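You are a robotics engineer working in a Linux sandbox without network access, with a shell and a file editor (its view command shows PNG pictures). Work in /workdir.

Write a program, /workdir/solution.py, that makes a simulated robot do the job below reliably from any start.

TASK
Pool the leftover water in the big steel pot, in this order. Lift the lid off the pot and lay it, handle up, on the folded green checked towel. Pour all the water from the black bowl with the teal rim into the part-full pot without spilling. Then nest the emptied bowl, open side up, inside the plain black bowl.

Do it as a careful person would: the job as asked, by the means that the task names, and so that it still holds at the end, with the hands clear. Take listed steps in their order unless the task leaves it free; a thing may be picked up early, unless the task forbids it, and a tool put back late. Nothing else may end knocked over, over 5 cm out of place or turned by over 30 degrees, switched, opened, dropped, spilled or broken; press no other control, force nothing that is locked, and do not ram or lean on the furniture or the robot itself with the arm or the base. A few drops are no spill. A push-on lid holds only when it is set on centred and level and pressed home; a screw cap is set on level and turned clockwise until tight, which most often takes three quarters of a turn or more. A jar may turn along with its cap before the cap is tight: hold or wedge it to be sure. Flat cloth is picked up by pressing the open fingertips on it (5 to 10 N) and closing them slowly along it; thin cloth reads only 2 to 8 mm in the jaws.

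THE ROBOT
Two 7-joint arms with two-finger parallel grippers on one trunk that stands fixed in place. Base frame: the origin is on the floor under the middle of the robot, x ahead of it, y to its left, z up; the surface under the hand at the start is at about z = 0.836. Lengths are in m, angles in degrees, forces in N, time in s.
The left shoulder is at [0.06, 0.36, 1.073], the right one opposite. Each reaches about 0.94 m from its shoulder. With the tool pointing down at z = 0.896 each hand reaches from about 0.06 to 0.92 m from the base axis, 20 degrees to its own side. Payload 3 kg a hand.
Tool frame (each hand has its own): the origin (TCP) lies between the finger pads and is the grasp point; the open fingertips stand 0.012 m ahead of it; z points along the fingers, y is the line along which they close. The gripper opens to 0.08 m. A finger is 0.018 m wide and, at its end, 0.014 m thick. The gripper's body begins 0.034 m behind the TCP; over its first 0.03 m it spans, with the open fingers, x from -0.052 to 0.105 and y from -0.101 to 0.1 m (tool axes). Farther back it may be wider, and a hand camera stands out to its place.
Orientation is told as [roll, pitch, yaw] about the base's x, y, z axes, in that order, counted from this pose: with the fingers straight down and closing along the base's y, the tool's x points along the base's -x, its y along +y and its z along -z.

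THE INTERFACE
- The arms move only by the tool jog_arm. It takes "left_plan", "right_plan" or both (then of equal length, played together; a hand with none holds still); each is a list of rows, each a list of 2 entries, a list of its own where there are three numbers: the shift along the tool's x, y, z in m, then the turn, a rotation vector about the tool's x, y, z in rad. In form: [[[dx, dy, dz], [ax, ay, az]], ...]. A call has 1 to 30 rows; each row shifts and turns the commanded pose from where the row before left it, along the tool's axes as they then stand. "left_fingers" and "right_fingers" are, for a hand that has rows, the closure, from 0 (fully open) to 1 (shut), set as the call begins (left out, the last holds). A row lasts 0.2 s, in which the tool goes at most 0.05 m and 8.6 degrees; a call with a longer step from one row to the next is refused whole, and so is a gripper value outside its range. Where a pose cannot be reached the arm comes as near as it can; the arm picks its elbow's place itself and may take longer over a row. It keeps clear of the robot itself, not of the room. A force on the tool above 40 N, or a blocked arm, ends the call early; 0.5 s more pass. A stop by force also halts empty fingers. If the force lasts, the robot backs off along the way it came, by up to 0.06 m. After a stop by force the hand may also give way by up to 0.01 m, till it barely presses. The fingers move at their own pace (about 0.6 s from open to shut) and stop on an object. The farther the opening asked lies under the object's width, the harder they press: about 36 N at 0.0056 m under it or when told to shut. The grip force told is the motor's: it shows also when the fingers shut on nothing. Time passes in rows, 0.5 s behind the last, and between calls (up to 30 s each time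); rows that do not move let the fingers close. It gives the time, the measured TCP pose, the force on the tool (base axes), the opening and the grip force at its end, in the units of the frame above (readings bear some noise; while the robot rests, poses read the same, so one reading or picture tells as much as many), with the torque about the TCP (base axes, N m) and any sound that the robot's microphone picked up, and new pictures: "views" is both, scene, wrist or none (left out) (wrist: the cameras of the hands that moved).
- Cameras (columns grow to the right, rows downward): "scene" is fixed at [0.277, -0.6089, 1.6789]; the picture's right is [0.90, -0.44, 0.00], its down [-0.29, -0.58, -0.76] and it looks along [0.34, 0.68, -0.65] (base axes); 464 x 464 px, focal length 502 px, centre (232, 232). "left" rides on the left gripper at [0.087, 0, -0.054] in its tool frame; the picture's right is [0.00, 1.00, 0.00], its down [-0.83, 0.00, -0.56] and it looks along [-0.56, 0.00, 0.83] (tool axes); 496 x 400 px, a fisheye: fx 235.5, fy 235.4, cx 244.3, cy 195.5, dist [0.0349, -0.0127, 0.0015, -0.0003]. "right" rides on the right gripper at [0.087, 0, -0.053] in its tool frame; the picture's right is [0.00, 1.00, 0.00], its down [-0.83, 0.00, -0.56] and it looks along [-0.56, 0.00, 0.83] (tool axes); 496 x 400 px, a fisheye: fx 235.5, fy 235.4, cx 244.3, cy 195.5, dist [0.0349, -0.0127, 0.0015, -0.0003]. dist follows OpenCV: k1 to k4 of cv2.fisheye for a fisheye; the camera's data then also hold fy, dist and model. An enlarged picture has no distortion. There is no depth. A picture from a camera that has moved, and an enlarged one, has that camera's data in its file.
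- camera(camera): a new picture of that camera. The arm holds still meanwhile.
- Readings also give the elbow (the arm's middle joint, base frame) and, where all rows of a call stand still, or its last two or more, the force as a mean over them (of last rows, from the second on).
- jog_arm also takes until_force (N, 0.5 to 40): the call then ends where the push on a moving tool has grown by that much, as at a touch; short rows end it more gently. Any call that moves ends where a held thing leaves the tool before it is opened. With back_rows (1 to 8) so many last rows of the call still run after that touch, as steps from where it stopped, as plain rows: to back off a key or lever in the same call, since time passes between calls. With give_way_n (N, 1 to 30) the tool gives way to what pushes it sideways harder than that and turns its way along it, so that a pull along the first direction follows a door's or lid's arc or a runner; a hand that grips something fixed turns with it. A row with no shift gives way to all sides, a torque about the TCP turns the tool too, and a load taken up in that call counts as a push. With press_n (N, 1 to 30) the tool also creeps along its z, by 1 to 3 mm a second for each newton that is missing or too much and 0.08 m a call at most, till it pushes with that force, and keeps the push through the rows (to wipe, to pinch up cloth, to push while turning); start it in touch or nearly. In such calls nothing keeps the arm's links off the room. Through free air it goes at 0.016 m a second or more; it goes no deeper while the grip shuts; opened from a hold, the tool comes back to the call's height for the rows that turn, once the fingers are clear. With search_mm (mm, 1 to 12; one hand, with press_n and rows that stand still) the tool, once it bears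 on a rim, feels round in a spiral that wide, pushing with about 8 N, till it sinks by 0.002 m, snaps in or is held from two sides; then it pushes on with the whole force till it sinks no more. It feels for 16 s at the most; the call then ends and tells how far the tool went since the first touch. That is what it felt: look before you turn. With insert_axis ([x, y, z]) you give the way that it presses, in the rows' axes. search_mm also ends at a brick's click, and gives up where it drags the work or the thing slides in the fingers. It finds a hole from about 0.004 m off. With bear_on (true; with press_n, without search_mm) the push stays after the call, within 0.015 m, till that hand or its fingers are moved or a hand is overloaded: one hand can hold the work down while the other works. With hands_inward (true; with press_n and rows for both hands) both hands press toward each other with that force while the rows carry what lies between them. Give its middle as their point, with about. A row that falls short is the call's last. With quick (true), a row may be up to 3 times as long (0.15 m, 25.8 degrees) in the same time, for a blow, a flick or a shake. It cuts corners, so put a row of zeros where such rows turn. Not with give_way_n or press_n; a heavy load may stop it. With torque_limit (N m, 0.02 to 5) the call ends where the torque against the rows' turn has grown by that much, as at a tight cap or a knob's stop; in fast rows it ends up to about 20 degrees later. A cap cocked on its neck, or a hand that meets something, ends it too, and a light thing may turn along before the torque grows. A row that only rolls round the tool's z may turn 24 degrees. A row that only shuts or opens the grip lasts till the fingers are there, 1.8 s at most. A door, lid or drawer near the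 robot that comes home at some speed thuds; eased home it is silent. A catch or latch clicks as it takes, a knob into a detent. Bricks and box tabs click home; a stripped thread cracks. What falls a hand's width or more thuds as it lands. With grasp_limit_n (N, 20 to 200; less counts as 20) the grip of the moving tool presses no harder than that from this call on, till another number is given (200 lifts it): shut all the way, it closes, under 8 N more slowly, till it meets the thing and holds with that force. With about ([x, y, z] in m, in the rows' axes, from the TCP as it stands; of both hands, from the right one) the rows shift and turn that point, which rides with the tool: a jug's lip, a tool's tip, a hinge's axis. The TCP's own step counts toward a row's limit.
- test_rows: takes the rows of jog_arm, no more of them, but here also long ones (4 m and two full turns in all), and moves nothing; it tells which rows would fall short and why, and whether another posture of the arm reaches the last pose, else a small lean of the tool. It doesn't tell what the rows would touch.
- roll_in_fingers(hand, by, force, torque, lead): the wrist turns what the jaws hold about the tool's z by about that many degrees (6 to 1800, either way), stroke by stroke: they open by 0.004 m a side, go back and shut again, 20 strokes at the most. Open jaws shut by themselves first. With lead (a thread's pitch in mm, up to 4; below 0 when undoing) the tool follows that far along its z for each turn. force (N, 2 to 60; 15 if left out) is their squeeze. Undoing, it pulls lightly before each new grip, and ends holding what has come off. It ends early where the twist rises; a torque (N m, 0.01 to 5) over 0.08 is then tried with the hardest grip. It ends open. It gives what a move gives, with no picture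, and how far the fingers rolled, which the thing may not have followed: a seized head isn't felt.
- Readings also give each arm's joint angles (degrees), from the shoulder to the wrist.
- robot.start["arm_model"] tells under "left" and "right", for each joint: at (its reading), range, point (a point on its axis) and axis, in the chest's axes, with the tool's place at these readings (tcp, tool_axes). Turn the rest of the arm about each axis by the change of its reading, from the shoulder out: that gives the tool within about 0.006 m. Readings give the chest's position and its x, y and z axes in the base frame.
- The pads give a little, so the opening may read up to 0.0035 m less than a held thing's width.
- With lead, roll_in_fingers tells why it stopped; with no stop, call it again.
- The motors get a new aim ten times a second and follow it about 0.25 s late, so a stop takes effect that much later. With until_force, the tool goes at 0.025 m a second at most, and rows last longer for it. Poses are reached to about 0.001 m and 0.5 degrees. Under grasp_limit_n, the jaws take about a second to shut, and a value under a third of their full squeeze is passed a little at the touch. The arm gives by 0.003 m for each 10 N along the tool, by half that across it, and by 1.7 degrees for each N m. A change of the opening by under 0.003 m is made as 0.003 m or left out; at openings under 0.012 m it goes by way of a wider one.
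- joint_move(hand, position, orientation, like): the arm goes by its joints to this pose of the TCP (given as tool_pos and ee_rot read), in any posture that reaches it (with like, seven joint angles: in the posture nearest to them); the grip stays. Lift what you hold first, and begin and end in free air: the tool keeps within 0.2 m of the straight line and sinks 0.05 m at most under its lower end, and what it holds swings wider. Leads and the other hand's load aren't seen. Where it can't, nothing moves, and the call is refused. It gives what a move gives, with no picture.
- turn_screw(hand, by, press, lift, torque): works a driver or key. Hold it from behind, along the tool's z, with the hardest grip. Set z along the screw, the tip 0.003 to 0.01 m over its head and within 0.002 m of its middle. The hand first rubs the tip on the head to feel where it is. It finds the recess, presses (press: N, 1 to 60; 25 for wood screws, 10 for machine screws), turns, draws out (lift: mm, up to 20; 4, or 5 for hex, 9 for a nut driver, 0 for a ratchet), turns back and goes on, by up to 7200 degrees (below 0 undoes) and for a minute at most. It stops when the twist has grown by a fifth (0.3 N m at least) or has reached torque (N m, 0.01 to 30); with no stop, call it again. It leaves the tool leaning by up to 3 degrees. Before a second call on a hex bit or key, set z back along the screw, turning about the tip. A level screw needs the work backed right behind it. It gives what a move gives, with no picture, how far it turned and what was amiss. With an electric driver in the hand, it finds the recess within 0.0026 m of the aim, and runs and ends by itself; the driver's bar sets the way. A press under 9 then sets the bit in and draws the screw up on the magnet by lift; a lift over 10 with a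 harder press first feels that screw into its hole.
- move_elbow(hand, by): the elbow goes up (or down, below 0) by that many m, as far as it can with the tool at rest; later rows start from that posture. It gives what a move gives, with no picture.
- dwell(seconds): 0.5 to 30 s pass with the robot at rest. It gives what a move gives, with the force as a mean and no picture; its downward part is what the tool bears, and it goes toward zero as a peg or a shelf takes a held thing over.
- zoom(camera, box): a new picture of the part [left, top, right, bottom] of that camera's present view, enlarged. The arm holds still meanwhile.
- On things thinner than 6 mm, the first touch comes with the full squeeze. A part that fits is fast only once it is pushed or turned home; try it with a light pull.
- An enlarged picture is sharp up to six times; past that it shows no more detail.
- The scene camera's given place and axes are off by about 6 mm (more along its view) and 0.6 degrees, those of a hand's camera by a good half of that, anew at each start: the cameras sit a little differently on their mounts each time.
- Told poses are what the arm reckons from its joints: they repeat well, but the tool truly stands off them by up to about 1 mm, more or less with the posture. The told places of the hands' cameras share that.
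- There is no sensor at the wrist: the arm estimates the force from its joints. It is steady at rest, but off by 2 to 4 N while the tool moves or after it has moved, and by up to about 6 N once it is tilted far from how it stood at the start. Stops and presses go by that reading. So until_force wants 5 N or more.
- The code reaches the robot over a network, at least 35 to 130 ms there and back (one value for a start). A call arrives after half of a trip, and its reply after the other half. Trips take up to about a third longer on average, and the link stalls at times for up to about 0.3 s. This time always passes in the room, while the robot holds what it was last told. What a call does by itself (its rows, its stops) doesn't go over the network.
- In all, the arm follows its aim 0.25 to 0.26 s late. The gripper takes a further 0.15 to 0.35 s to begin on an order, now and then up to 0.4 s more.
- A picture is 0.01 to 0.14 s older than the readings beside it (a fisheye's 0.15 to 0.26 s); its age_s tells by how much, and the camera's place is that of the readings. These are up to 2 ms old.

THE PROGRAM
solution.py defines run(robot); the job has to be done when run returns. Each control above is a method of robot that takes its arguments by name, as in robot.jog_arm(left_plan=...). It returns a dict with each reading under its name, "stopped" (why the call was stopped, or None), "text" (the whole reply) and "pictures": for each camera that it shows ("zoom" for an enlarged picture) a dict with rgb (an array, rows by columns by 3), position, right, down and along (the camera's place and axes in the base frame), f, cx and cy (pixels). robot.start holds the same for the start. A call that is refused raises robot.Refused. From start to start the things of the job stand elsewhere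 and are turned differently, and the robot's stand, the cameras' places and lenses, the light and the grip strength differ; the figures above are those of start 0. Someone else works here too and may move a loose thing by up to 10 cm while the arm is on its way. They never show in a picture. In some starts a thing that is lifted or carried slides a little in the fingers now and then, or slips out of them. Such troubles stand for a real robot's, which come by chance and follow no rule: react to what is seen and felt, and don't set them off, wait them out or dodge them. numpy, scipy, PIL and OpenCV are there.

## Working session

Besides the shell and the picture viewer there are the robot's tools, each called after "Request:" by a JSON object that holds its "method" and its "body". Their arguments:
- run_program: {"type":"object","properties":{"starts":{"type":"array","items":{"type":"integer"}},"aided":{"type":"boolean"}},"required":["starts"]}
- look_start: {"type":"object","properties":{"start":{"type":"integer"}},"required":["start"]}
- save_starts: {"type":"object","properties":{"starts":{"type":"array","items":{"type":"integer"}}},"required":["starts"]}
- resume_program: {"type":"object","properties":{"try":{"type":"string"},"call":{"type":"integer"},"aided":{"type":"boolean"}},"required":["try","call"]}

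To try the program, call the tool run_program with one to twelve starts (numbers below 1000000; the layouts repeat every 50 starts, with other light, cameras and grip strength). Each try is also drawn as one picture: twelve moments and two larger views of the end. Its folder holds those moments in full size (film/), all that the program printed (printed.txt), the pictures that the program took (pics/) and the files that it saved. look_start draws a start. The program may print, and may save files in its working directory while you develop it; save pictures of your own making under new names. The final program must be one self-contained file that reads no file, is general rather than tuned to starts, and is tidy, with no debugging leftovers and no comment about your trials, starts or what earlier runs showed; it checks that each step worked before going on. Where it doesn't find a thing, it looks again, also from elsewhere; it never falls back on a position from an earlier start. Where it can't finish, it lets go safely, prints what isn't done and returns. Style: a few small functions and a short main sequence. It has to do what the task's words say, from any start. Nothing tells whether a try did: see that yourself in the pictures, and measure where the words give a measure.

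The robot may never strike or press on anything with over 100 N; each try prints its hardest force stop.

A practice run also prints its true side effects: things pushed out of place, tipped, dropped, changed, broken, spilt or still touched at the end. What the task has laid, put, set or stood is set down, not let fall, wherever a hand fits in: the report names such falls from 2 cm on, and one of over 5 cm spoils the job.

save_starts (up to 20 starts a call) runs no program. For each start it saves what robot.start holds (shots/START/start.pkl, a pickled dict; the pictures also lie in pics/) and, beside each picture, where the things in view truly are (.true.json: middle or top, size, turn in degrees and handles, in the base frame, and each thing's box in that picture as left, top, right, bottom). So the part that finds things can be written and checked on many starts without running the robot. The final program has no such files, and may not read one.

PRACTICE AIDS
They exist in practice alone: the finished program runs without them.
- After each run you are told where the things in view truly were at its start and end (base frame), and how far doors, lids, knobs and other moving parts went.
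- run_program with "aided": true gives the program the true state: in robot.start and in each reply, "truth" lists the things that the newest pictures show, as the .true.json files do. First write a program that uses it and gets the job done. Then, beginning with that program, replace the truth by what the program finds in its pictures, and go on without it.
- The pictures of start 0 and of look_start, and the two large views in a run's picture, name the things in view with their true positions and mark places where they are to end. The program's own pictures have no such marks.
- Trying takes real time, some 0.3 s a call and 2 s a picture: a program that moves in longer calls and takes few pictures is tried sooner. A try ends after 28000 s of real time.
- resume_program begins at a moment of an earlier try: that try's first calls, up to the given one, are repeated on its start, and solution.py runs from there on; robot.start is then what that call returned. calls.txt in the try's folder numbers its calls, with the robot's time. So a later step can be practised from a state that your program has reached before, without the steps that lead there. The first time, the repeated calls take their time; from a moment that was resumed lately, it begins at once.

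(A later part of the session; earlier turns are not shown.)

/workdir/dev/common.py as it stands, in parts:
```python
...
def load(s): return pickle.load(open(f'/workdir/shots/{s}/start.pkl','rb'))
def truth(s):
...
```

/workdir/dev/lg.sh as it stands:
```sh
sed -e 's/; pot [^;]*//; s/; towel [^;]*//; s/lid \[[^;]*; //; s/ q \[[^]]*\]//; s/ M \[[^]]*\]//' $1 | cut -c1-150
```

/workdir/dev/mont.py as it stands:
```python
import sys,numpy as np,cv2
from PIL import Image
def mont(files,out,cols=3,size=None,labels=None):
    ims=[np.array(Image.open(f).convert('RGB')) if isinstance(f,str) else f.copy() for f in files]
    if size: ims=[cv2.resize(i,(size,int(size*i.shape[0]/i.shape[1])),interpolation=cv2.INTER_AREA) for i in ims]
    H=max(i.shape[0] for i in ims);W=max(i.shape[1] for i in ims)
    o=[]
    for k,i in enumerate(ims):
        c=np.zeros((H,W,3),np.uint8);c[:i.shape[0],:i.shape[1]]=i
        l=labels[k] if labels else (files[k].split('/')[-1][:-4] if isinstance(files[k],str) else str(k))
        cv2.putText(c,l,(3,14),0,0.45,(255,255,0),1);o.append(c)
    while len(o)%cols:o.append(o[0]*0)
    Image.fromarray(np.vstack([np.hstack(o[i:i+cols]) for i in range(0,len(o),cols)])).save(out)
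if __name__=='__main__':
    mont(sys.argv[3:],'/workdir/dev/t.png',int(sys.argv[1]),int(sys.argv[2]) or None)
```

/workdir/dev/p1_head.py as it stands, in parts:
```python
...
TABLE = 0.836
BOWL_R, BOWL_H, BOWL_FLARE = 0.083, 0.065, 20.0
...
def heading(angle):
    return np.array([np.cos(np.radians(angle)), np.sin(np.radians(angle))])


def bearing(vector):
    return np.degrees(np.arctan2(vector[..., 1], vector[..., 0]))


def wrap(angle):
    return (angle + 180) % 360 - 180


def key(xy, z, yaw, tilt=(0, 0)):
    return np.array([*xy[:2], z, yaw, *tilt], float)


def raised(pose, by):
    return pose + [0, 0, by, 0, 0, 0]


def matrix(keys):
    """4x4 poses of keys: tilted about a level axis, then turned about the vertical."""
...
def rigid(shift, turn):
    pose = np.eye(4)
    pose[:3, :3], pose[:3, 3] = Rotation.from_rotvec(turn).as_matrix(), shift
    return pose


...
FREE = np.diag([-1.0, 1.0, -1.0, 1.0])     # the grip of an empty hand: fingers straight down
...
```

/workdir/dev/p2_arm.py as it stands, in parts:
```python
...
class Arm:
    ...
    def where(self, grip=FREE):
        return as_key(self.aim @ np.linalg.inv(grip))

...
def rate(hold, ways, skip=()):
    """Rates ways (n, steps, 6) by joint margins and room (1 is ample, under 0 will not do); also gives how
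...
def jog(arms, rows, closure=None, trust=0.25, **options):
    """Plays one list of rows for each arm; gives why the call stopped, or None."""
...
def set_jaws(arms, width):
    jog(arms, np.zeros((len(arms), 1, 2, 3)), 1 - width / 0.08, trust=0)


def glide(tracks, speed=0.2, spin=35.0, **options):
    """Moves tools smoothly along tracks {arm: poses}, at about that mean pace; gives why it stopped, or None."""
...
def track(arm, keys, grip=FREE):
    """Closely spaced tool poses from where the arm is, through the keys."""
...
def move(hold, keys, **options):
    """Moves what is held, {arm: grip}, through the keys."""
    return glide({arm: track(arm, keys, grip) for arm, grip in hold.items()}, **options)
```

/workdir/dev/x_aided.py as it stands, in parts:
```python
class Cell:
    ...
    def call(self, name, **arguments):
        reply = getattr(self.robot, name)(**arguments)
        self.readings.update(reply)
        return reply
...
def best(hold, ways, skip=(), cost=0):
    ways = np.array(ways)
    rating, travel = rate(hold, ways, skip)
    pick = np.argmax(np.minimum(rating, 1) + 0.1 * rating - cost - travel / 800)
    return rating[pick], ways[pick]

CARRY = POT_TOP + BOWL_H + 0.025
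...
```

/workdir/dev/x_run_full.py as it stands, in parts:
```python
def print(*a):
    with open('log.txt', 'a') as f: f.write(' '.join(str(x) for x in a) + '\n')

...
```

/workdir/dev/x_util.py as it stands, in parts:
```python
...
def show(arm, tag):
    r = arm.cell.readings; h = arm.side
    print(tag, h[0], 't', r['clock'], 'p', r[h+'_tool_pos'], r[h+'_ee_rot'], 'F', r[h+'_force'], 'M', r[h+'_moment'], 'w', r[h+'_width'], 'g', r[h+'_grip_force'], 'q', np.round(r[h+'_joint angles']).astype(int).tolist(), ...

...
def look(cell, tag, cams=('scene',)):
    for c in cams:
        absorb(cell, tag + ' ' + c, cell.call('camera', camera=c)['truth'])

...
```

```bash
cd /workdir; cat > dev/p3_plan.py <<'EOF'
def rim_grip(side, flip, lean, radius, depth):
    """Tool in the bowl's frame (origin amid its rim), astride the wall at bearing `side`."""
    wall = matrix(key(radius * heading(side), -depth, side)) @ matrix(key((0, 0), 0, 0, (0, lean)))
    return wall @ matrix(key((0, 0), 0, flip)) @ FREE

def main_grip(flip):
    return rim_grip(0, flip, 25, 0.0705, 0.025)

def helper_grip(flip):
    return rim_grip(180, flip, 35, 0.0755, 0.015)

RIM = TABLE + BOWL_H

def pour_way(pot, yaw, side):
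    toward = heading(yaw + side)
    keys = []
    for tilt in np.linspace(0, 90, 7):
        z = CARRY - 0.045 * min(tilt / 60, 1)
        keys.append(key(pot - toward * (0.03 + BOWL_R * heading(tilt)[0]), z + BOWL_R * heading(tilt)[1], yaw, tilt * heading(side + 90)))
    return np.array(keys)

def lift_way(xy, yaw):
    return np.linspace(key(xy, RIM, yaw), key(xy, CARRY, yaw), 4)

def plan_bowl(cell, spots, main):
    t = cell.things; plans = []; yaws = np.arange(-180, 180, 15)
    for flip in (-90, 90):
        hold = {main: main_grip(flip)}
        pours = np.array([pour_way(t['pot'], y, s) for y in yaws for s in range(90, 271, 30)])
        poured = np.minimum(rate(hold, pours)[0], 1) - 0.1 * np.abs(pours[:, -1, 4]) / 90
        for other in (-90, 90):
            hold = {main: main_grip(flip), cell.other(main): helper_grip(other)}
            ends = np.minimum(poured, rate(hold, pours[:, :1])[0])
            lifts = np.array([lift_way(xy, y) for xy in spots for y in yaws])
            lifted = np.minimum(rate(hold, lifts, ('teal',))[0], 1) - np.linalg.norm(lifts[:, 0, :2] - t['teal'], axis=1)
            pairs = list(itertools.product(np.argsort(-lifted)[:8], np.argsort(-ends)[:8]))
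            ways = []
            for a, b in pairs:
                end = pours[b, 0].copy(); end[3] = lifts[a, 0, 3] + wrap(end[3] - lifts[a, 0, 3])
                ways.append(np.vstack([lifts[a], np.linspace(lifts[a, -1], end, 6)[1:]]))
            whole = rate(hold, np.array(ways), ('teal',))[0]
            for (a, b), way, r in zip(pairs, ways, whole):
                plans.append((min(r, lifted[a], ends[b]) + 0.05 * (lifted[a] + ends[b]) - abs(way[-1, 3] - way[0, 3]) / 2000, flip, other, way, pours[b], (r, lifted[a], ends[b])))
    return max(plans, key=lambda p: p[0])
EOF
cat > dev/t_plan4.py <<'EOF'
import sys,time; sys.path.insert(0,'/workdir/dev')
from common import *
exec(''.join(open('/workdir/dev/'+f).read() for f in ('p1_head.py','p2_arm.py','x_aided.py','p3_plan.py')))
np.set_printoptions(precision=2,suppress=True,linewidth=200)
class R: pass
for s in map(int,sys.argv[1:]) if sys.argv[1:] else range(0,40):
    r=R(); r.start=load(s); T=truth(s); c=Cell(r)
    c.things={k:T[k][:2] for k in ('pot','teal','black')}; c.things['laid']=T['towel'][:2]
    n=heading(T['pot_yaw']+82); c.wall=(n,n@T['pot'][:2]+0.235); t=c.things
    t0=time.time(); 
    def txt(p): return '%.2f %d %d y%d>%d side%d %s at %s'%(p[0],p[1],p[2],p[3][0,3],p[3][-1,3],(bearing(p[4][-1,4:])-90)%360,np.array(p[5]),p[3][0,:2]-t['teal'])
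    p=plan_bowl(c,[t['teal']],c.arms[0]); o=txt(p)
    if p[0]<0.6:
        sp=t['teal']+np.stack(np.meshgrid(*[np.arange(-0.2,0.21,0.04)]*2),-1).reshape(-1,2)
        ok=(np.linalg.norm(sp-t['black'],axis=1)>0.2)&(np.linalg.norm(sp-t['pot'],axis=1)>0.26)&(np.linalg.norm(sp-t['laid'],axis=1)>0.24)&((sp-t['pot'])@n>-0.3)&((sp-t['pot'])@n<0.1)
        o+=' || '+txt(plan_bowl(c,sp[ok],c.arms[0]))
    print(f'{s:2d}',o,'%.1fs'%(time.time()-t0),flush=True)
EOF
python3 dev/t_plan4.py
```

```text
 0 1.09 -90 -90 y30>60 side180 [1.01 1.   1.  ] at [0. 0.] 1.3s
 1 1.02 -90 -90 y15>75 side149 [0.99 1.   0.95] at [0. 0.] 1.0s
 2 1.02 -90 -90 y15>75 side149 [1.01 1.   0.95] at [0. 0.] 1.1s
 3 0.05 -90 90 y90>90 side149 [0.   0.   0.95] at [0. 0.] || 0.95 -90 -90 y15>60 side180 [1.03 0.88 1.  ] at [0.   0.12] 3.1s
 4 1.02 -90 -90 y15>75 side149 [1.03 1.   0.95] at [0. 0.] 1.1s
 5 -1.50 90 90 y-165>-210 side239 [-1.45 -1.45  0.91] at [0. 0.] || 0.93 90 90 y-165>-210 side239 [0.99 0.86 0.91] at [0.04 0.12] 3.1s
 6 0.84 -90 -90 y30>60 side180 [0.76 0.76 1.  ] at [0. 0.] 1.3s
 7 -0.11 -90 90 y90>90 side149 [-0.15 -0.15  0.95] at [0. 0.] || 0.96 -90 -90 y30>60 side180 [0.96 0.88 1.  ] at [0.   0.08] 3.3s
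 8 0.87 -90 -90 y30>60 side180 [0.81 0.81 0.81] at [0. 0.] 1.0s
 9 0.87 -90 -90 y0>60 side180 [0.81 0.81 1.  ] at [0. 0.] 1.1s
10 1.05 -90 -90 y30>60 side180 [0.97 1.   1.  ] at [0. 0.] 1.1s
11 -0.21 -90 -90 y0>75 side149 [ 0.51  1.   -0.21] at [0. 0.] || 0.44 -90 90 y60>105 side270 [0.43 0.39 0.9 ] at [-0.04  0.  ] 3.2s
12 1.01 -90 -90 y0>75 side149 [1.07 1.   0.95] at [0. 0.] 1.0s
13 0.39 -90 90 y90>90 side149 [0.32 0.32 0.95] at [0. 0.] || 0.98 -90 -90 y15>75 side149 [1.03 0.92 0.95] at [0.   0.08] 3.9s
14 1.02 -90 -90 y30>75 side149 [0.96 0.96 0.95] at [0. 0.] 1.0s
15 1.02 -90 -90 y15>75 side149 [1.03 1.   0.95] at [0. 0.] 1.1s
16 1.06 -90 -90 y30>60 side180 [0.97 1.   1.  ] at [0. 0.] 1.0s
17 0.46 -90 90 y90>90 side149 [0.4  0.4  0.95] at [0. 0.] || 0.90 -90 -90 y15>75 side149 [1.06 0.84 0.95] at [0.   0.16] 3.3s
18 0.91 -90 -90 y30>60 side180 [0.83 0.83 1.  ] at [0. 0.] 1.0s
19 1.02 -90 -90 y30>75 side149 [1.01 1.   0.95] at [0. 0.] 1.0s
20 1.02 -90 -90 y30>75 side149 [0.99 0.99 0.95] at [0. 0.] 1.6s
21 1.01 -90 -90 y15>90 side149 [1.12 1.   0.95] at [0. 0.] 1.7s
22 1.00 -90 -90 y-15>75 side149 [1.03 1.   0.95] at [0. 0.] 1.7s
23 1.02 -90 -90 y30>75 side149 [1.03 1.   0.95] at [0. 0.] 1.0s
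24 0.14 -90 90 y105>105 side120 [0.09 0.09 0.91] at [0. 0.] || 0.88 -90 -90 y15>75 side149 [1.13 0.82 0.95] at [0.08 0.16] 3.0s
25 -0.37 90 -90 y-165>-225 side270 [-0.33 -0.33  0.15] at [0. 0.] || 0.96 90 90 y-165>-255 side120 [1.16 0.94 0.91] at [-0.04  0.04] 3.6s
26 1.01 -90 -90 y15>90 side149 [1.12 1.   0.95] at [0. 0.] 1.1s
27 0.97 -90 -90 y30>60 side180 [0.89 0.89 1.  ] at [0. 0.] 1.0s
28 0.53 -90 90 y90>90 side149 [0.46 0.46 0.95] at [0. 0.] || 1.01 -90 -90 y15>75 side149 [0.98 0.94 0.95] at [0.   0.04] 3.3s
29 0.66 -90 -90 y30>60 side180 [0.6 0.6 1. ] at [0. 0.] 1.0s
30 1.02 -90 -90 y15>75 side149 [1.05 1.   0.95] at [0. 0.] 1.1s
31 1.02 -90 -90 y30>75 side149 [1.   1.   0.95] at [0. 0.] 1.1s
32 0.28 -90 -90 y30>60 side180 [0.25 0.25 0.81] at [0. 0.] || 1.02 -90 -90 y15>75 side149 [1.06 0.96 0.95] at [ 0.   -0.04] 4.4s
33 0.15 -90 90 y105>105 side120 [0.1  0.1  0.91] at [0. 0.] || 0.92 90 90 y150>150 side239 [1.16 0.84 0.91] at [ 0.04 -0.16] 3.1s
34 1.08 -90 -90 y15>60 side180 [1.02 1.   1.  ] at [0. 0.] 1.0s
35 0.56 -90 90 y90>90 side149 [0.49 0.49 0.95] at [0. 0.] || 0.94 -90 -90 y15>75 side149 [1.07 0.88 0.95] at [0.   0.12] 3.9s
36 -0.23 -90 90 y90>90 side149 [-0.26 -0.26  0.95] at [0. 0.] || 0.92 -90 -90 y15>60 side180 [0.97 0.85 1.  ] at [-0.04  0.12] 3.4s
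37 1.02 -90 -90 y30>75 side149 [0.98 0.98 0.95] at [0. 0.] 1.0s
38 0.54 -90 -90 y15>75 side149 [0.49 0.49 0.95] at [0. 0.] || 1.01 -90 -90 y0>75 side149 [0.96 0.96 0.95] at [0.   0.04] 3.7s
39 1.08 -90 -90 y15>60 side180 [1. 1. 1.] at [0. 0.] 1.1s
```

```bash
cd /workdir; cat > dev/x_two3.py <<'EOF'
def both(cell, tag):
    for a in cell.arms: show(a, tag)
def park(arm):
    move({arm: FREE}, [key(arm.shoulder[:2] + 0.36 * heading(30 * arm.outward), 1.2, 0)], speed=0.22, spin=40)
def run(robot):
    cell = Cell(robot); t = cell.things; L, R = cell.arms
    look(cell, 'begin', ('scene', 'left'))
    t['laid'] = t['lid'][:2]
    _, fl, fr, way, pour, rr = plan_bowl(cell, [t['teal']], L); print(fl, fr, way[0], way[-1], pour[-1], rr)
    hold = {L: main_grip(fl), R: helper_grip(fr)}; yaw = way[0, 3]; rim = RIM
    def apart(z, by):
        return {L: key(t['teal'] + by * heading(yaw), z, yaw), R: key(t['teal'] - by * heading(yaw), z, yaw)}
    def go(poses, **o):
        return glide({a: track(a, [poses[a]], hold[a]) for a in poses}, **o)
    p = apart(CARRY, 0.04)
    go({L: p[L]}); go({R: p[R]}); both(cell, 'high')
    set_jaws([L, R], 0.04)
    go(apart(rim + 0.05, 0.015)); both(cell, 'hover'); look(cell, 'hover', ('left', 'right', 'scene'))
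    go(apart(rim, 0), speed=0.05); both(cell, 'at')
    set_jaws([L, R], 0); both(cell, 'shut'); look(cell, 'shut', ('left', 'right'))
    def carry(keys, **o):
        keys = np.vstack(keys); dense = np.vstack([np.linspace(a, b, 10, endpoint=False) for a, b in zip(keys, keys[1:])] + [keys[-1]])
        return glide({a: matrix(dense) @ hold[a] for a in hold}, trust=0, **o)
    for i in range(3):
        s = carry(way[i:i + 2], speed=0.05); both(cell, 'lift'); look(cell, 'lift', ('left',))
        if s: return
    s = carry(way[3:], speed=0.07, spin=15); both(cell, 'over'); look(cell, 'over', ('left', 'scene'))
    if s: return
    set_jaws([R], 0.03); both(cell, 'release'); look(cell, 'release', ('left',))
    glide({R: np.array([R.aim, R.aim @ rigid([0, 0, -0.08], [0, 0, 0])])}, speed=0.06); both(cell, 'back'); look(cell, 'back', ('left',))
    park(R); both(cell, 'parked')
    one = {L: hold[L]}
    move(one, pour[1:4], speed=0.06, spin=11); show(L, 'pour'); look(cell, 'pour', ('left', 'scene'))
    move(one, pour[4:], speed=0.06, spin=16); show(L, 'pour'); cell.call('dwell', seconds=2); look(cell, 'pour', ('left', 'scene'))
    move(one, pour[-2::-1]); show(L, 'level'); look(cell, 'level', ('left', 'scene'))
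    tilt = (0, -12)
    r, nest = best(one, [[key(t['black'], z, y, tilt) for z in np.linspace(CARRY, RIM + 0.02, 4)] for y in np.arange(-180, 180, 15)], ('teal', 'black')); print('nest', r, nest[0])
    move(one, [nest[0]]); show(L, 'over black'); look(cell, 'over black', ('left', 'scene'))
    move(one, [raised(nest[-1], 0.04)]); show(L, 'low'); look(cell, 'low', ('left', 'scene'))
    move(one, [raised(nest[-1], -0.015)], speed=0.015, until_force=6); show(L, 'down'); print(L.where(hold[L])); look(cell, 'down', ('left', 'scene'))
    set_jaws([L], 0.012); show(L, 'open'); look(cell, 'open', ('left',))
    for i in range(4):
        glide({L: np.array([L.aim, L.aim @ rigid([0, 0, -0.012], [0, 0, 0])])}, speed=0.02); show(L, 'out'); look(cell, 'out', ('left',))
    move({L: FREE}, [raised(L.where(), 0.15)]); look(cell, 'end', ('left', 'scene'))
EOF
cat dev/p1_head.py dev/p2_arm.py dev/x_aided.py dev/x_util.py dev/p3_plan.py dev/x_two3.py > solution.py; python3 -c "import solution"
```

```text
(no output)
```

Request:
{"method": "resume_program", "body": {"try": "runs/006_start2", "call": 22, "aided": true}}

```text
start 2: the program ran to its end; ended at 130 s after 62 calls; force stops 0; side effects: spilled 7 ml or g; something was spilt; picture: runs/012_start2/film.png
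truly, at the start (base frame, m): pot lid middle [0.562, -0.118, 1.026], turned -130.0 degrees; folded tea towel middle [0.708, 0.282, 0.844], turned -10.0 degrees; plastic bowl middle [0.351, 0.182, 0.869], turned 79.0 degrees; stock pot middle [0.562, -0.118, 0.942], turned -82.0 degrees; black bowl top [0.471, 0.512, 0.84], turned 19.0 degrees
truly, at the end (base frame, m): pot lid middle [0.653, 0.283, 0.87], turned 165.0 degrees; folded tea towel middle [0.708, 0.282, 0.844], turned -10.0 degrees; plastic bowl middle [0.471, 0.521, 0.885], turned 132.0 degrees; stock pot middle [0.562, -0.118, 0.942], turned -82.0 degrees; black bowl top [0.47, 0.512, 0.84], turned 19.0 degrees; plastic bowl middle [0.47, 0.512, 0.869], turned 19.0 degrees; rag bag middle [0.62, 0.82, 0.962], turned -70.0 degrees; black tub middle [0.62, 0.82, 0.915], turned -90.0 degrees
```

Request:
{"method": "resume_program", "body": {"try": "runs/006_start1", "call": 22, "aided": true}}

```text
start 1: the program ran to its end; ended at 128 s after 62 calls; force stops 0; side effects: spilled 12 ml or g; something was spilt; picture: runs/013_start1/film.png
truly, at the start (base frame, m): pot lid middle [0.562, -0.168, 1.026], turned -130.0 degrees; folded tea towel middle [0.63, 0.141, 0.844], turned 169.0 degrees; plastic bowl middle [0.282, 0.092, 0.869], turned 94.0 degrees; stock pot middle [0.562, -0.168, 0.942], turned -82.0 degrees; black bowl top [0.314, 0.329, 0.84], turned 166.0 degrees
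truly, at the end (base frame, m): pot lid middle [0.631, 0.141, 0.87], turned 165.0 degrees; plastic bowl middle [0.318, 0.331, 0.884], turned 78.0 degrees; stock pot middle [0.562, -0.168, 0.942], turned -82.0 degrees; black bowl top [0.31, 0.329, 0.84], turned 167.0 degrees; plastic bowl middle [0.31, 0.329, 0.869], turned 167.0 degrees
```

```bash
cd /workdir; for r in runs/012_start2 runs/013_start1; do cat $r/log.txt | sed -e 's/; pot [^;]*//; s/; towel [^;]*//; s/lid \[[^;]*; //; s/ \[\]$//' | grep -v "TRUTH.*\(scene\|right\)" | cut -c1-190 | tail -n +9; echo; done | head -75
```

```text
   TRUTH hover left 50.5 bowl [0.351, 0.182, 0.869] y79 t0; bowl [0.471, 0.512, 0.869] y19 t0
at l t 53.0 p [0.4183, 0.2009, 0.8767] [-25.1, 0.3, -75.1] F [-0.8, 0.4, -0.1] M [-0.06, -0.4, 0.06] w 0.0405 g 0.0 q [-5, 6, 23, 143, 14, 54, -66] 
at r t 53.0 p [0.2773, 0.162, 0.8861] [-35.2, -0.1, 105.1] F [-0.8, 1.3, 0.3] M [0.13, 0.04, -0.11] w 0.0401 g 0.0 q [38, 20, 34, 129, -79, 39, 30] 
shut l t 54.3 p [0.4186, 0.2002, 0.877] [-24.9, 0.5, -74.7] F [-1.4, -2.9, 1.3] M [0.15, -0.51, 0.34] w 0.0053 g 22.8 q [-4, 6, 24, 143, 14, 54, -66] 
shut r t 54.3 p [0.2769, 0.1631, 0.886] [-34.0, 0.3, 105.3] F [-2.2, 3.2, 0.6] M [-0.29, 0.38, -0.11] w 0.0078 g 22.8 q [37, 20, 34, 129, -77, 39, 27] 
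   TRUTH shut left 54.3 bowl [0.351, 0.182, 0.869] y78 t1; bowl [0.471, 0.512, 0.869] y19 t0
lift l t 57.5 p [0.4195, 0.2002, 0.9547] [-24.7, 0.3, -75.0] F [0.4, -3.2, -1.5] M [0.07, -0.51, 0.02] w 0.0051 g 23.1 q [-5, -5, 23, 140, 16, 66, -66] 
lift r t 57.5 p [0.2771, 0.1625, 0.9633] [-33.9, 0.4, 105.7] F [-4.0, 4.8, -4.2] M [-0.33, 0.18, 0.05] w 0.0067 g 22.7 q [34, 9, 38, 131, -61, 38, 14] 
   TRUTH lift left 57.5 bowl [0.351, 0.185, 0.945] y75 t3; bowl [0.471, 0.512, 0.869] y19 t0
lift l t 60.6 p [0.4193, 0.2002, 1.0337] [-24.8, 0.3, -75.1] F [3.3, -1.9, -1.8] M [0.1, -0.36, -0.12] w 0.0051 g 23.2 q [-8, -13, 25, 135, 18, 79, -67] 
lift r t 60.6 p [0.2767, 0.1637, 1.0427] [-33.9, 0.3, 105.7] F [-2.8, 5.5, -4.4] M [-0.42, 0.63, 0.01] w 0.0065 g 22.9 q [33, -1, 39, 130, -45, 40, -1] 
   TRUTH lift left 60.6 bowl [0.351, 0.186, 1.024] y75 t2; bowl [0.471, 0.512, 0.869] y19 t0
lift l t 63.7 p [0.4196, 0.2002, 1.1122] [-24.8, 0.2, -75.0] F [2.3, -2.7, 0.0] M [-0.07, -0.38, -0.04] w 0.0051 g 22.9 q [-8, -17, 23, 127, 18, 91, -65] 
lift r t 63.7 p [0.277, 0.1636, 1.1209] [-33.9, 0.3, 105.8] F [-3.2, 3.9, -5.9] M [-0.26, 0.47, 0.17] w 0.0065 g 23.0 q [35, -8, 38, 126, -32, 46, -13] 
   TRUTH lift left 63.7 bowl [0.351, 0.186, 1.103] y75 t3; bowl [0.471, 0.512, 0.869] y19 t0
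over l t 74.6 p [0.6609, 0.0311, 1.1119] [-24.4, 0.4, -14.7] F [2.9, 0.2, -0.3] M [-0.11, -0.31, 0.47] w 0.0046 g 22.8 q [3, 23, 24, 86, 16, 69, 5] 
over r t 74.6 p [0.6213, -0.1109, 1.1201] [-34.1, 0.0, 165.4] F [-5.6, 3.0, -1.5] M [-0.69, -0.03, 0.08] w 0.0061 g 23.0 q [61, 2, -43, 116, 40, 50, -170] 
   TRUTH over left 74.6 bowl [0.642, -0.035, 1.102] y133 t3
release l t 76.6 p [0.6594, 0.0301, 1.1106] [-24.6, 0.1, -15.2] F [-0.6, 1.0, -5.1] M [0.1, -0.34, 0.08] w 0.0044 g 22.9 q [3, 23, 25, 87, 16, 68, 4] 
release r t 76.6 p [0.6208, -0.111, 1.12] [-34.2, 0.2, 165.4] F [-0.7, 2.2, -1.0] M [-0.08, -0.19, -0.12] w 0.0296 g 0.1 q [61, 2, -43, 116, 40, 50, -170] 
   TRUTH release left 76.6 bowl [0.639, -0.036, 1.101] y131 t3
back l t 79.5 p [0.6594, 0.03, 1.1106] [-24.6, 0.1, -15.2] F [-1.7, 0.9, -4.6] M [0.18, -0.38, 0.15] w 0.0044 g 23.5 q [3, 23, 25, 87, 16, 68, 4] 
back r t 79.5 p [0.6116, -0.1552, 1.1874] [-34.7, 0.0, 165.0] F [-0.9, 2.2, 0.4] M [-0.21, -0.08, -0.25] w 0.0296 g 0.0 q [58, -7, -43, 114, 30, 56, -164] 
   TRUTH back left 79.5 bowl [0.639, -0.036, 1.101] y131 t3
parked l t 87.2 p [0.6594, 0.03, 1.1106] [-24.6, 0.1, -15.2] F [-0.8, 0.8, -4.9] M [-0.03, -0.37, 0.08] w 0.0044 g 22.6 q [3, 23, 25, 87, 16, 68, 4] 
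parked r t 87.2 p [0.3719, -0.5401, 1.2] [0.1, 0.0, -0.1] F [1.0, 2.1, 0.6] M [-0.28, 0.04, -0.11] w 0.0296 g 0.0 q [-11, -38, -14, 134, -9, 83, -21] 
pour l t 94.8 p [0.6426, 0.0136, 1.188] [15.4, -20.5, -22.5] F [0.3, 0.1, -0.1] M [0.18, -0.05, 0.06] w 0.0042 g 22.9 q [18, 12, 19, 92, -27, 63, 26] 
   TRUTH pour left 94.8 bowl [0.639, -0.036, 1.139] y133 t46
pour l t 100.0 p [0.5755, -0.0546, 1.2362] [65.2, -29.9, -45.2] F [4.2, -1.3, 0.7] M [0.08, 0.29, 0.53] w 0.004 g 22.8 q [37, 13, 21, 94, -74, 84, 48] 
   TRUTH pour left 102.5 bowl [0.604, -0.072, 1.174] y136 t91
level l t 107.3 p [0.6594, 0.0297, 1.1121] [-24.8, -0.1, -15.0] F [0.9, 2.0, 0.9] M [-0.08, 0.02, -0.1] w 0.004 g 23.1 q [4, 22, 24, 87, 17, 68, 4] 
   TRUTH level left 107.3 bowl [0.639, -0.036, 1.104] y131 t2
nest 2.0 [  0.471   0.512   1.137  75.      0.    -12.   ]
over black l t 112.5 p [0.4905, 0.5843, 1.1276] [-13.1, 0.2, -15.0] F [1.3, 0.8, -0.4] M [0.01, -0.22, 0.07] w 0.004 g 23.2 q [-26, -7, -5, 117, 8, 80, -48] 
   TRUTH over black left 112.5 bowl [0.47, 0.521, 1.106] y132 t13; bowl [0.471, 0.512, 0.869] y19 t0
low l t 114.7 p [0.4904, 0.5839, 0.9517] [-12.9, 0.0, -15.0] F [-0.5, -0.4, 0.0] M [-0.05, -0.2, 0.06] w 0.004 g 22.8 q [-25, 4, -6, 132, 12, 55, -53] 
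   TRUTH low left 114.7 bowl [0.47, 0.521, 0.93] y132 t13; bowl [0.471, 0.512, 0.869] y19 t0
down l t 119.5 p [0.4911, 0.5845, 0.9134] [-13.0, 0.0, -15.0] F [0.2, 0.2, 2.1] M [0.09, -0.2, 0.09] w 0.004 g 22.6 q [-25, 8, -5, 133, 13, 50, -54] stopped in row 20 (left hand): the force 
[ 4.71906705e-01  5.12869647e-01  9.23195916e-01  7.50000000e+01
 -2.25804378e-14 -1.20000000e+01]
   TRUTH down left 119.5 bowl [0.47, 0.522, 0.891] y132 t13; bowl [0.471, 0.512, 0.869] y18 t1
open l t 120.9 p [0.4901, 0.5834, 0.9139] [-12.9, 0.0, -15.0] F [0.4, 0.3, 2.4] M [-0.1, -0.28, 0.12] w 0.0118 g 0.1 q [-25, 8, -5, 133, 13, 50, -54] 
   TRUTH open left 120.9 bowl [0.471, 0.522, 0.885] y131 t12; bowl [0.47, 0.512, 0.869] y19 t1
out l t 122.6 p [0.4912, 0.5867, 0.9247] [-13.0, 0.0, -15.0] F [-0.6, 1.8, 0.3] M [-0.18, -0.07, -0.06] w 0.012 g 0.1 q [-25, 7, -6, 132, 12, 51, -54] 
   TRUTH out left 122.6 bowl [0.471, 0.521, 0.885] y132 t12; bowl [0.47, 0.512, 0.869] y19 t0
out l t 124.3 p [0.4916, 0.589, 0.9362] [-13.0, 0.0, -15.0] F [1.4, 1.3, -0.7] M [-0.18, 0.08, -0.12] w 0.012 g 0.2 q [-25, 6, -6, 131, 12, 53, -54] 
   TRUTH out left 124.3 bowl [0.471, 0.521, 0.885] y132 t12; bowl [0.47, 0.512, 0.869] y19 t0
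out l t 126.0 p [0.4924, 0.5916, 0.948] [-13.0, 0.0, -15.0] F [0.7, 0.9, -1.9] M [-0.18, -0.14, -0.05] w 0.012 g 0.0 q [-25, 5, -6, 130, 12, 55, -54] 
   TRUTH out left 126.0 bowl [0.471, 0.521, 0.885] y132 t12; bowl [0.47, 0.512, 0.869] y19 t0
out l t 127.7 p [0.493, 0.5942, 0.9598] [-13.0, 0.0, -15.0] F [0.0, 0.6, 0.5] M [-0.07, -0.15, 0.05] w 0.012 g 0.0 q [-25, 4, -6, 130, 11, 56, -53] 
   TRUTH out left 127.7 bowl [0.471, 0.521, 0.885] y132 t12; bowl [0.47, 0.512, 0.869] y19 t0
   TRUTH end left 129.7 bowl [0.471, 0.521, 0.885] y132 t12; bowl [0.47, 0.512, 0.869] y19 t0

at l t 50.8 p [0.3506, 0.1109, 0.8754] [-25.1, 0.0, -75.3] F [-0.8, -1.8, -0.3] M [0.17, 0.12, 0.05] w 0.0403 g 0.0 q [11, 2, 23, 148, 24, 50, -59] 
at r t 50.8 p [0.2094, 0.0722, 0.8855] [-35.0, -0.1, 105.1] F [1.8, 2.1, 1.1] M [-0.27, 0.16, 0.08] w 0.0399 g 0.0 q [-18, -29, 98, 154, -24, 8, 3] 
shut l t 52.2 p [0.3498, 0.1105, 0.8762] [-25.1, 0.1, -75.2] F [-3.2, -2.3, 1.6] M [0.11, 0.15, 0.16] w 0.004 g 25.3 q [11, 2, 23, 148, 24, 50, -59] 
shut r t 52.2 p [0.2096, 0.0722, 0.8856] [-34.3, -0.1, 105.0] F [2.0, 2.2, 2.1] M [-0.34, 0.5, -0.06] w 0.0069 g 25.1 q [-18, -28, 98, 154, -24, 9, 2] 
   TRUTH shut left 52.2 bowl [0.282, 0.092, 0.869] y94 t0; bowl [0.314, 0.329, 0.869] y166 t0
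lift l t 55.5 p [0.3503, 0.111, 0.9548] [-24.9, 0.1, -75.2] F [-1.4, -3.0, -1.2] M [0.19, 0.33, -0.04] w 0.004 g 24.9 q [11, -9, 22, 145, 24, 63, -58] 
lift r t 55.5 p [0.21, 0.0723, 0.9635] [-34.5, 0.2, 105.1] F [2.1, 1.2, -5.1] M [-0.21, 0.64, 0.07] w 0.0069 g 24.9 q [9, -25, 69, 154, -21, 21, -7] 
   TRUTH lift left 55.5 bowl [0.282, 0.092, 0.947] y94 t0; bowl [0.314, 0.329, 0.869] y166 t0
lift l t 58.7 p [0.3504, 0.1112, 1.0334] [-25.3, 0.1, -75.2] F [-2.1, -3.0, 0.0] M [0.18, 0.55, -0.06] w 0.0043 g 24.7 q [8, -17, 23, 140, 24, 77, -56] 
lift r t 58.7 p [0.2102, 0.0724, 1.0415] [-34.9, 0.1, 105.1] F [3.5, 2.0, -4.4] M [-0.39, 0.6, 0.12] w 0.0069 g 25.1 q [26, -31, 52, 151, -13, 32, -18] 
   TRUTH lift left 58.7 bowl [0.283, 0.092, 1.026] y94 t1; bowl [0.314, 0.329, 0.869] y166 t0
lift l t 61.8 p [0.3501, 0.1111, 1.112] [-25.0, 0.2, -75.1] F [-1.9, -1.1, -0.5] M [-0.12, 0.51, 0.01] w 0.0043 g 25.2 q [9, -22, 20, 132, 23, 88, -54] 
lift r t 61.8 p [0.2103, 0.0722, 1.1205] [-34.9, 0.2, 105.1] F [2.9, 0.6, -6.1] M [-0.28, 0.54, 0.02] w 0.0069 g 25.3 q [33, -35, 43, 145, -9, 44, -26] 
   TRUTH lift left 61.8 bowl [0.283, 0.092, 1.105] y94 t1; bowl [0.314, 0.329, 0.869] y166 t0
over l t 73.7 p [0.6603, -0.0196, 1.1128] [-25.2, -0.1, -15.0] F [0.2, 0.3, 0.9] M [-0.01, 0.13, 0.08] w 0.0043 g 24.3 q [12, 26, 18, 81, 18, 69, 8] 
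over r t 73.7 p [0.6234, -0.1605, 1.1207] [-34.9, 0.2, 164.8] F [-0.2, 0.9, -4.6] M [-0.73, 0.32, 0.12] w 0.0066 g 24.8 q [91, -4, -77, 119, 35, 49, -172] 
   TRUTH over left 73.7 bowl [0.643, -0.088, 1.105] y154 t1
release l t 75.1 p [0.6599, -0.0199, 1.1112] [-24.5, -0.2, -15.1] F [0.5, -0.4, -5.2] M [0.27, 0.19, 0.0] w 0.0043 g 24.9 q [12, 26, 18, 81, 17, 69, 8] 
release r t 75.1 p [0.6236, -0.1602, 1.1212] [-34.9, 0.2, 165.3] F [0.1, 2.2, 2.6] M [-0.33, 0.08, 0.03] w 0.0297 g 0.1 q [96, -6, -81, 119, 34, 49, -171] 
   TRUTH release left 75.1 bowl [0.642, -0.088, 1.102] y154 t3
back l t 78.0 p [0.6599, -0.02, 1.1113] [-24.5, -0.2, -15.1] F [-0.4, -0.8, -4.9] M [0.25, 0.11, 0.03] w 0.0043 g 25.4 q [12, 26, 18, 81, 17, 69, 8] 
back r t 78.0 p [0.6125, -0.2042, 1.186] [-34.9, 0.2, 165.3] F [0.8, 0.6, -0.4] M [-0.11, 0.19, 0.07] w 0.0297 g 0.0 q [80, -18, -65, 117, 18, 55, -161] 
```

View /workdir/runs/012_start2/film.png

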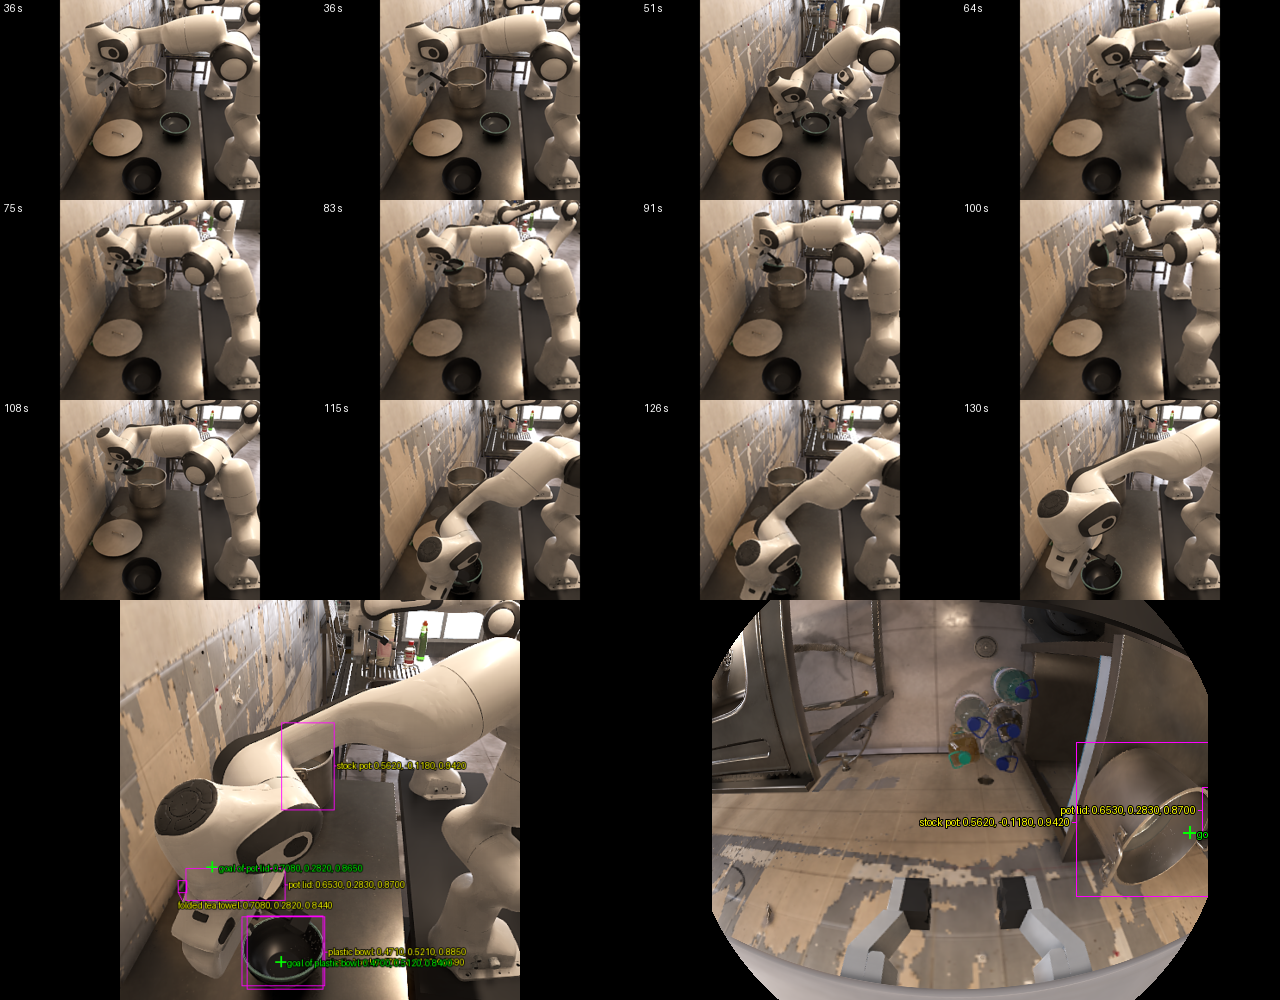

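```bash
cd /workdir; ls runs/013_start1/pics | grep png | tr '\n' ' '; cat runs/013_start1/printed.txt | tail -5; sed -n 23,90p runs/013_start1/calls.txt | tr '\n' ';'
```

```text
027_scene.png 028_scene.png 029_left.png 035_left.png 036_right.png 037_scene.png 040_left.png 041_right.png 044_left.png 046_left.png 049_left.png 054_left.png 055_scene.png 057_left.png 059_left.png 066_left.png 067_scene.png 071_left.png 072_scene.png 074_left.png 075_scene.png 077_left.png 078_scene.png 080_left.png 081_scene.png 083_left.png 084_scene.png 086_left.png 088_left.png 090_left.png 093_left.png 095_left.png 097_left.png 098_scene.png 23 34.1 s camera;24 34.2 s camera;25 39.0 s jog_arm;26 44.7 s jog_arm;27 46.1 s jog_arm;28 48.3 s jog_arm;29 48.4 s camera;30 48.5 s camera;31 48.6 s camera;32 50.8 s jog_arm;33 52.2 s jog_arm;34 52.3 s camera;35 52.4 s camera;36 55.5 s jog_arm;37 55.6 s camera;38 58.7 s jog_arm;39 58.8 s camera;40 61.8 s jog_arm;41 61.9 s camera;42 67.7 s jog_arm;43 73.7 s jog_arm;44 73.8 s camera;45 73.9 s camera;46 75.1 s jog_arm;47 75.2 s camera;48 78.0 s jog_arm;49 78.2 s camera;50 82.0 s jog_arm;51 85.8 s jog_arm;52 89.6 s jog_arm;53 93.4 s jog_arm;54 93.5 s camera;55 93.6 s camera;56 98.6 s jog_arm;57 101.2 s dwell;58 101.3 s camera;59 101.4 s camera;60 106.0 s jog_arm;61 106.1 s camera;62 106.2 s camera;63 110.3 s jog_arm;64 110.4 s camera;65 110.5 s camera;66 112.5 s jog_arm;67 112.6 s camera;68 112.7 s camera;69 117.5 s jog_arm;70 117.7 s camera;71 117.8 s camera;72 119.0 s jog_arm;73 119.1 s camera;74 120.7 s jog_arm;75 120.8 s camera;76 122.4 s jog_arm;77 122.5 s camera;78 124.1 s jog_arm;79 124.2 s camera;80 125.8 s jog_arm;81 125.9 s camera;82 127.8 s jog_arm;83 127.8 s camera;84 128.0 s camera;
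```

```bash
cd /workdir; P=runs/013_start1/pics; python3 dev/mont.py 3 0 $P/054_left.png $P/059_left.png $P/066_left.png $P/071_left.png $P/074_left.png $P/067_scene.png $P/072_scene.png $P/075_scene.png $P/098_scene.png
```

```text
(no output)
```

View /workdir/dev/t.png

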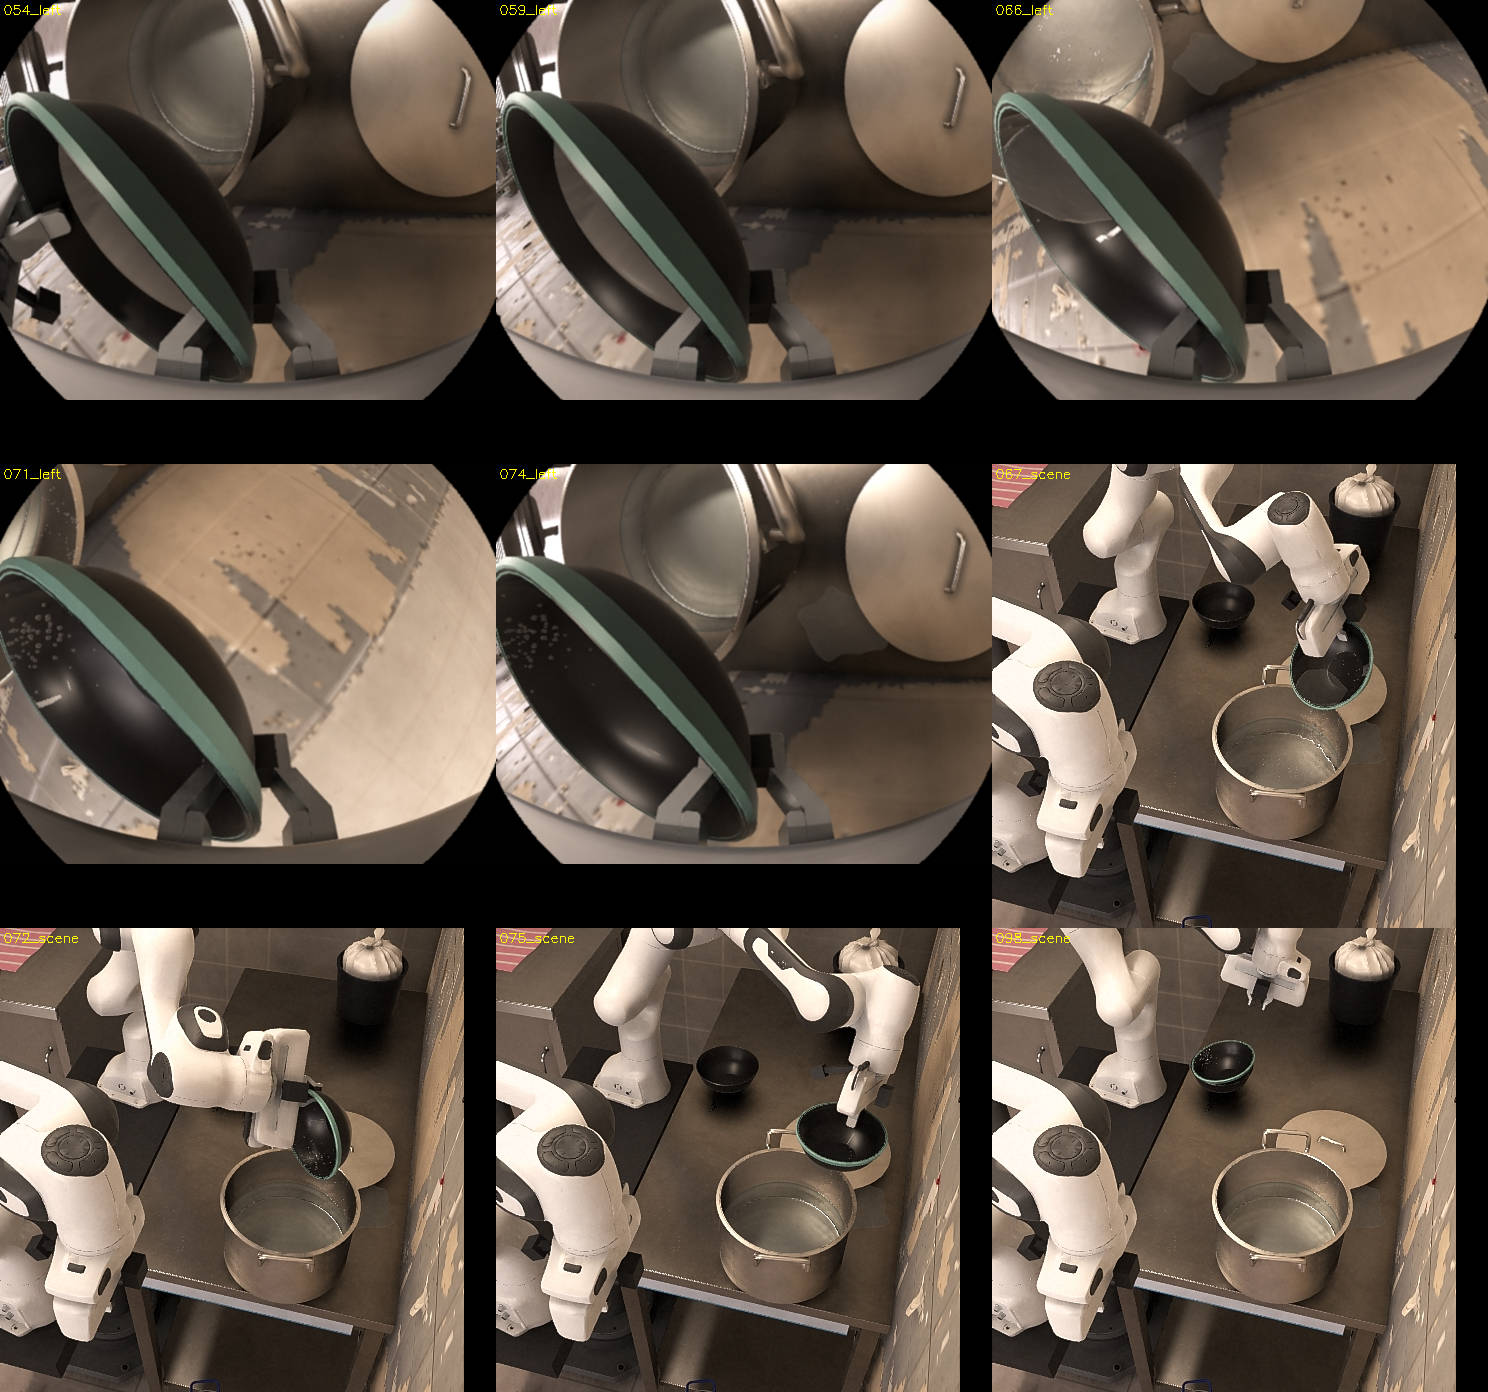

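```bash
cd /workdir; cat >> dev/common.py <<'EOF'
def pic(path):
    path=path[:-4] if path.endswith('.png') else path
    j=json.load(open(path+'.json')); j=j.get('camera',j) if isinstance(j.get('camera'),dict) else j
    j['rgb']=np.array(Image.open(path+'.png').convert('RGB')); return j
EOF
cat runs/013_start1/pics/074_left.json; python3 - <<'EOF'
import sys; sys.path.insert(0,'/workdir/dev')
from common import *
p=pic('/workdir/runs/013_start1/pics/074_left')
print(p.keys())
EOF
```

```text
{"position": [0.5817, 0.0233, 1.1618], "right": [0.2348, 0.8763, -0.4208], "down": [0.8613, 0.0129, 0.5078], "along": [0.4504, -0.4817, -0.7517], "f": 235.5, "cx": 244.3, "cy": 195.5, "fy": 235.4, "dist": [0.0349, -0.0127, 0.0015, -0.0003], "model": "fisheye", "age_s": 0.247}dict_keys(['position', 'right', 'down', 'along', 'f', 'cx', 'cy', 'fy', 'dist', 'model', 'age_s', 'rgb'])
```

```bash
cd /workdir; cat >> dev/common.py <<'EOF'
def ray(p,uv):
    uv=np.asarray(uv,float); x=(uv[...,0]-p['cx'])/p['f']; y=(uv[...,1]-p['cy'])/p.get('fy',p['f'])
    if p.get('model')=='fisheye':
        td=np.hypot(x,y)+1e-12; t=td.copy(); k=p['dist']
        for _ in range(8): t=td/(1+k[0]*t**2+k[1]*t**4+k[2]*t**6+k[3]*t**8)
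        x,y,z=x/td*np.sin(t),y/td*np.sin(t),np.cos(t)
    else: z=np.ones_like(x)
    return x[...,None]*np.array(p['right'])+y[...,None]*np.array(p['down'])+z[...,None]*np.array(p['along'])
def onplane(p,uv,z):
    d=ray(p,uv); o=np.array(p['position']); return o+d*((z-o[2])/d[...,2:3])
EOF
python3 - <<'EOF'
import sys; sys.path.insert(0,'/workdir/dev')
from common import *
p=pic('/workdir/runs/013_start1/pics/074_left')
P=onplane(p,[(842-496,622-464)],0.836); print(P, P[0,:2]-[0.562,-0.168])
EOF
```

```text
[[ 0.71175778 -0.00176433  0.836     ]] [0.14975778 0.16623567]
```

```bash
cd /workdir; cat > dev/x_pour.py <<'EOF'
def run(robot):
    cell = Cell(robot); L, R = cell.arms; one = {L: main_grip(-90)}
    pot = np.array([0.562, -0.168]); yaw = 75; side = 150; toward = heading(yaw + side)
    def at(tilt):
        z = TOP - DROP * min(tilt / 60, 1)
        return key(pot + toward * (LIP - BOWL_R * heading(tilt)[0]), z + BOWL_R * heading(tilt)[1], yaw, tilt * heading(side + 90))
    move(one, [at(0)], speed=0.04)
    n = int(90 / RATE / 0.2); v = np.minimum(np.minimum(np.arange(1, n + 5), np.arange(n + 4, 0, -1)), 4.0); tilts = np.r_[0, np.cumsum(v)] / v.sum() * 90
    tilts = tilts[:31]
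    poses = matrix(np.array([at(x) for x in tilts])) @ one[L]
    d = np.linalg.inv(poses[:-1]) @ poses[1:]
    jog([L], [np.stack([d[:, :3, 3], Rotation.from_matrix(d[:, :3, :3]).as_rotvec()], 1)])
    show(L, 'poured'); print(tilts[-1])
    move(one, [at(90)]); cell.call('dwell', seconds=2)
    move(one, [at(x) for x in (60, 30, 0)]); cell.call('camera', camera='left')
EOF
cat > dev/mkpour.sh <<'EOF'
cat dev/p1_head.py dev/p2_arm.py dev/x_aided.py dev/x_util.py dev/p3_plan.py dev/x_pour.py > solution.py; echo "LIP,RATE,TOP,DROP=$1" >> solution.py
EOF
bash dev/mkpour.sh "-0.05,17,CARRY,0.045"
```

```text
(no output)
```

Request:
{"method": "resume_program", "body": {"try": "runs/013_start1", "call": 51}}

```text
start 1: the program ran to its end; ended at 102 s after 6 calls; force stops 0; side effects: black bowl is still touched; picture: runs/014_start1/film.png
truly, at the start (base frame, m): pot lid middle [0.562, -0.168, 1.026], turned -130.0 degrees; folded tea towel middle [0.63, 0.141, 0.844], turned 169.0 degrees; plastic bowl middle [0.282, 0.092, 0.869], turned 94.0 degrees; stock pot middle [0.562, -0.168, 0.942], turned -82.0 degrees; black bowl top [0.314, 0.329, 0.84], turned 166.0 degrees
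truly, at the end (base frame, m): pot lid middle [0.631, 0.141, 0.87], turned 165.0 degrees; plastic bowl middle [0.657, -0.075, 1.107], turned 154.0 degrees; stock pot middle [0.562, -0.168, 0.942], turned -82.0 degrees; black bowl top [0.314, 0.329, 0.84], turned 166.0 degrees
```

```bash
cd /workdir; bash dev/mkpour.sh "-0.05,8,CARRY,0.045"
```

```text
(no output)
```

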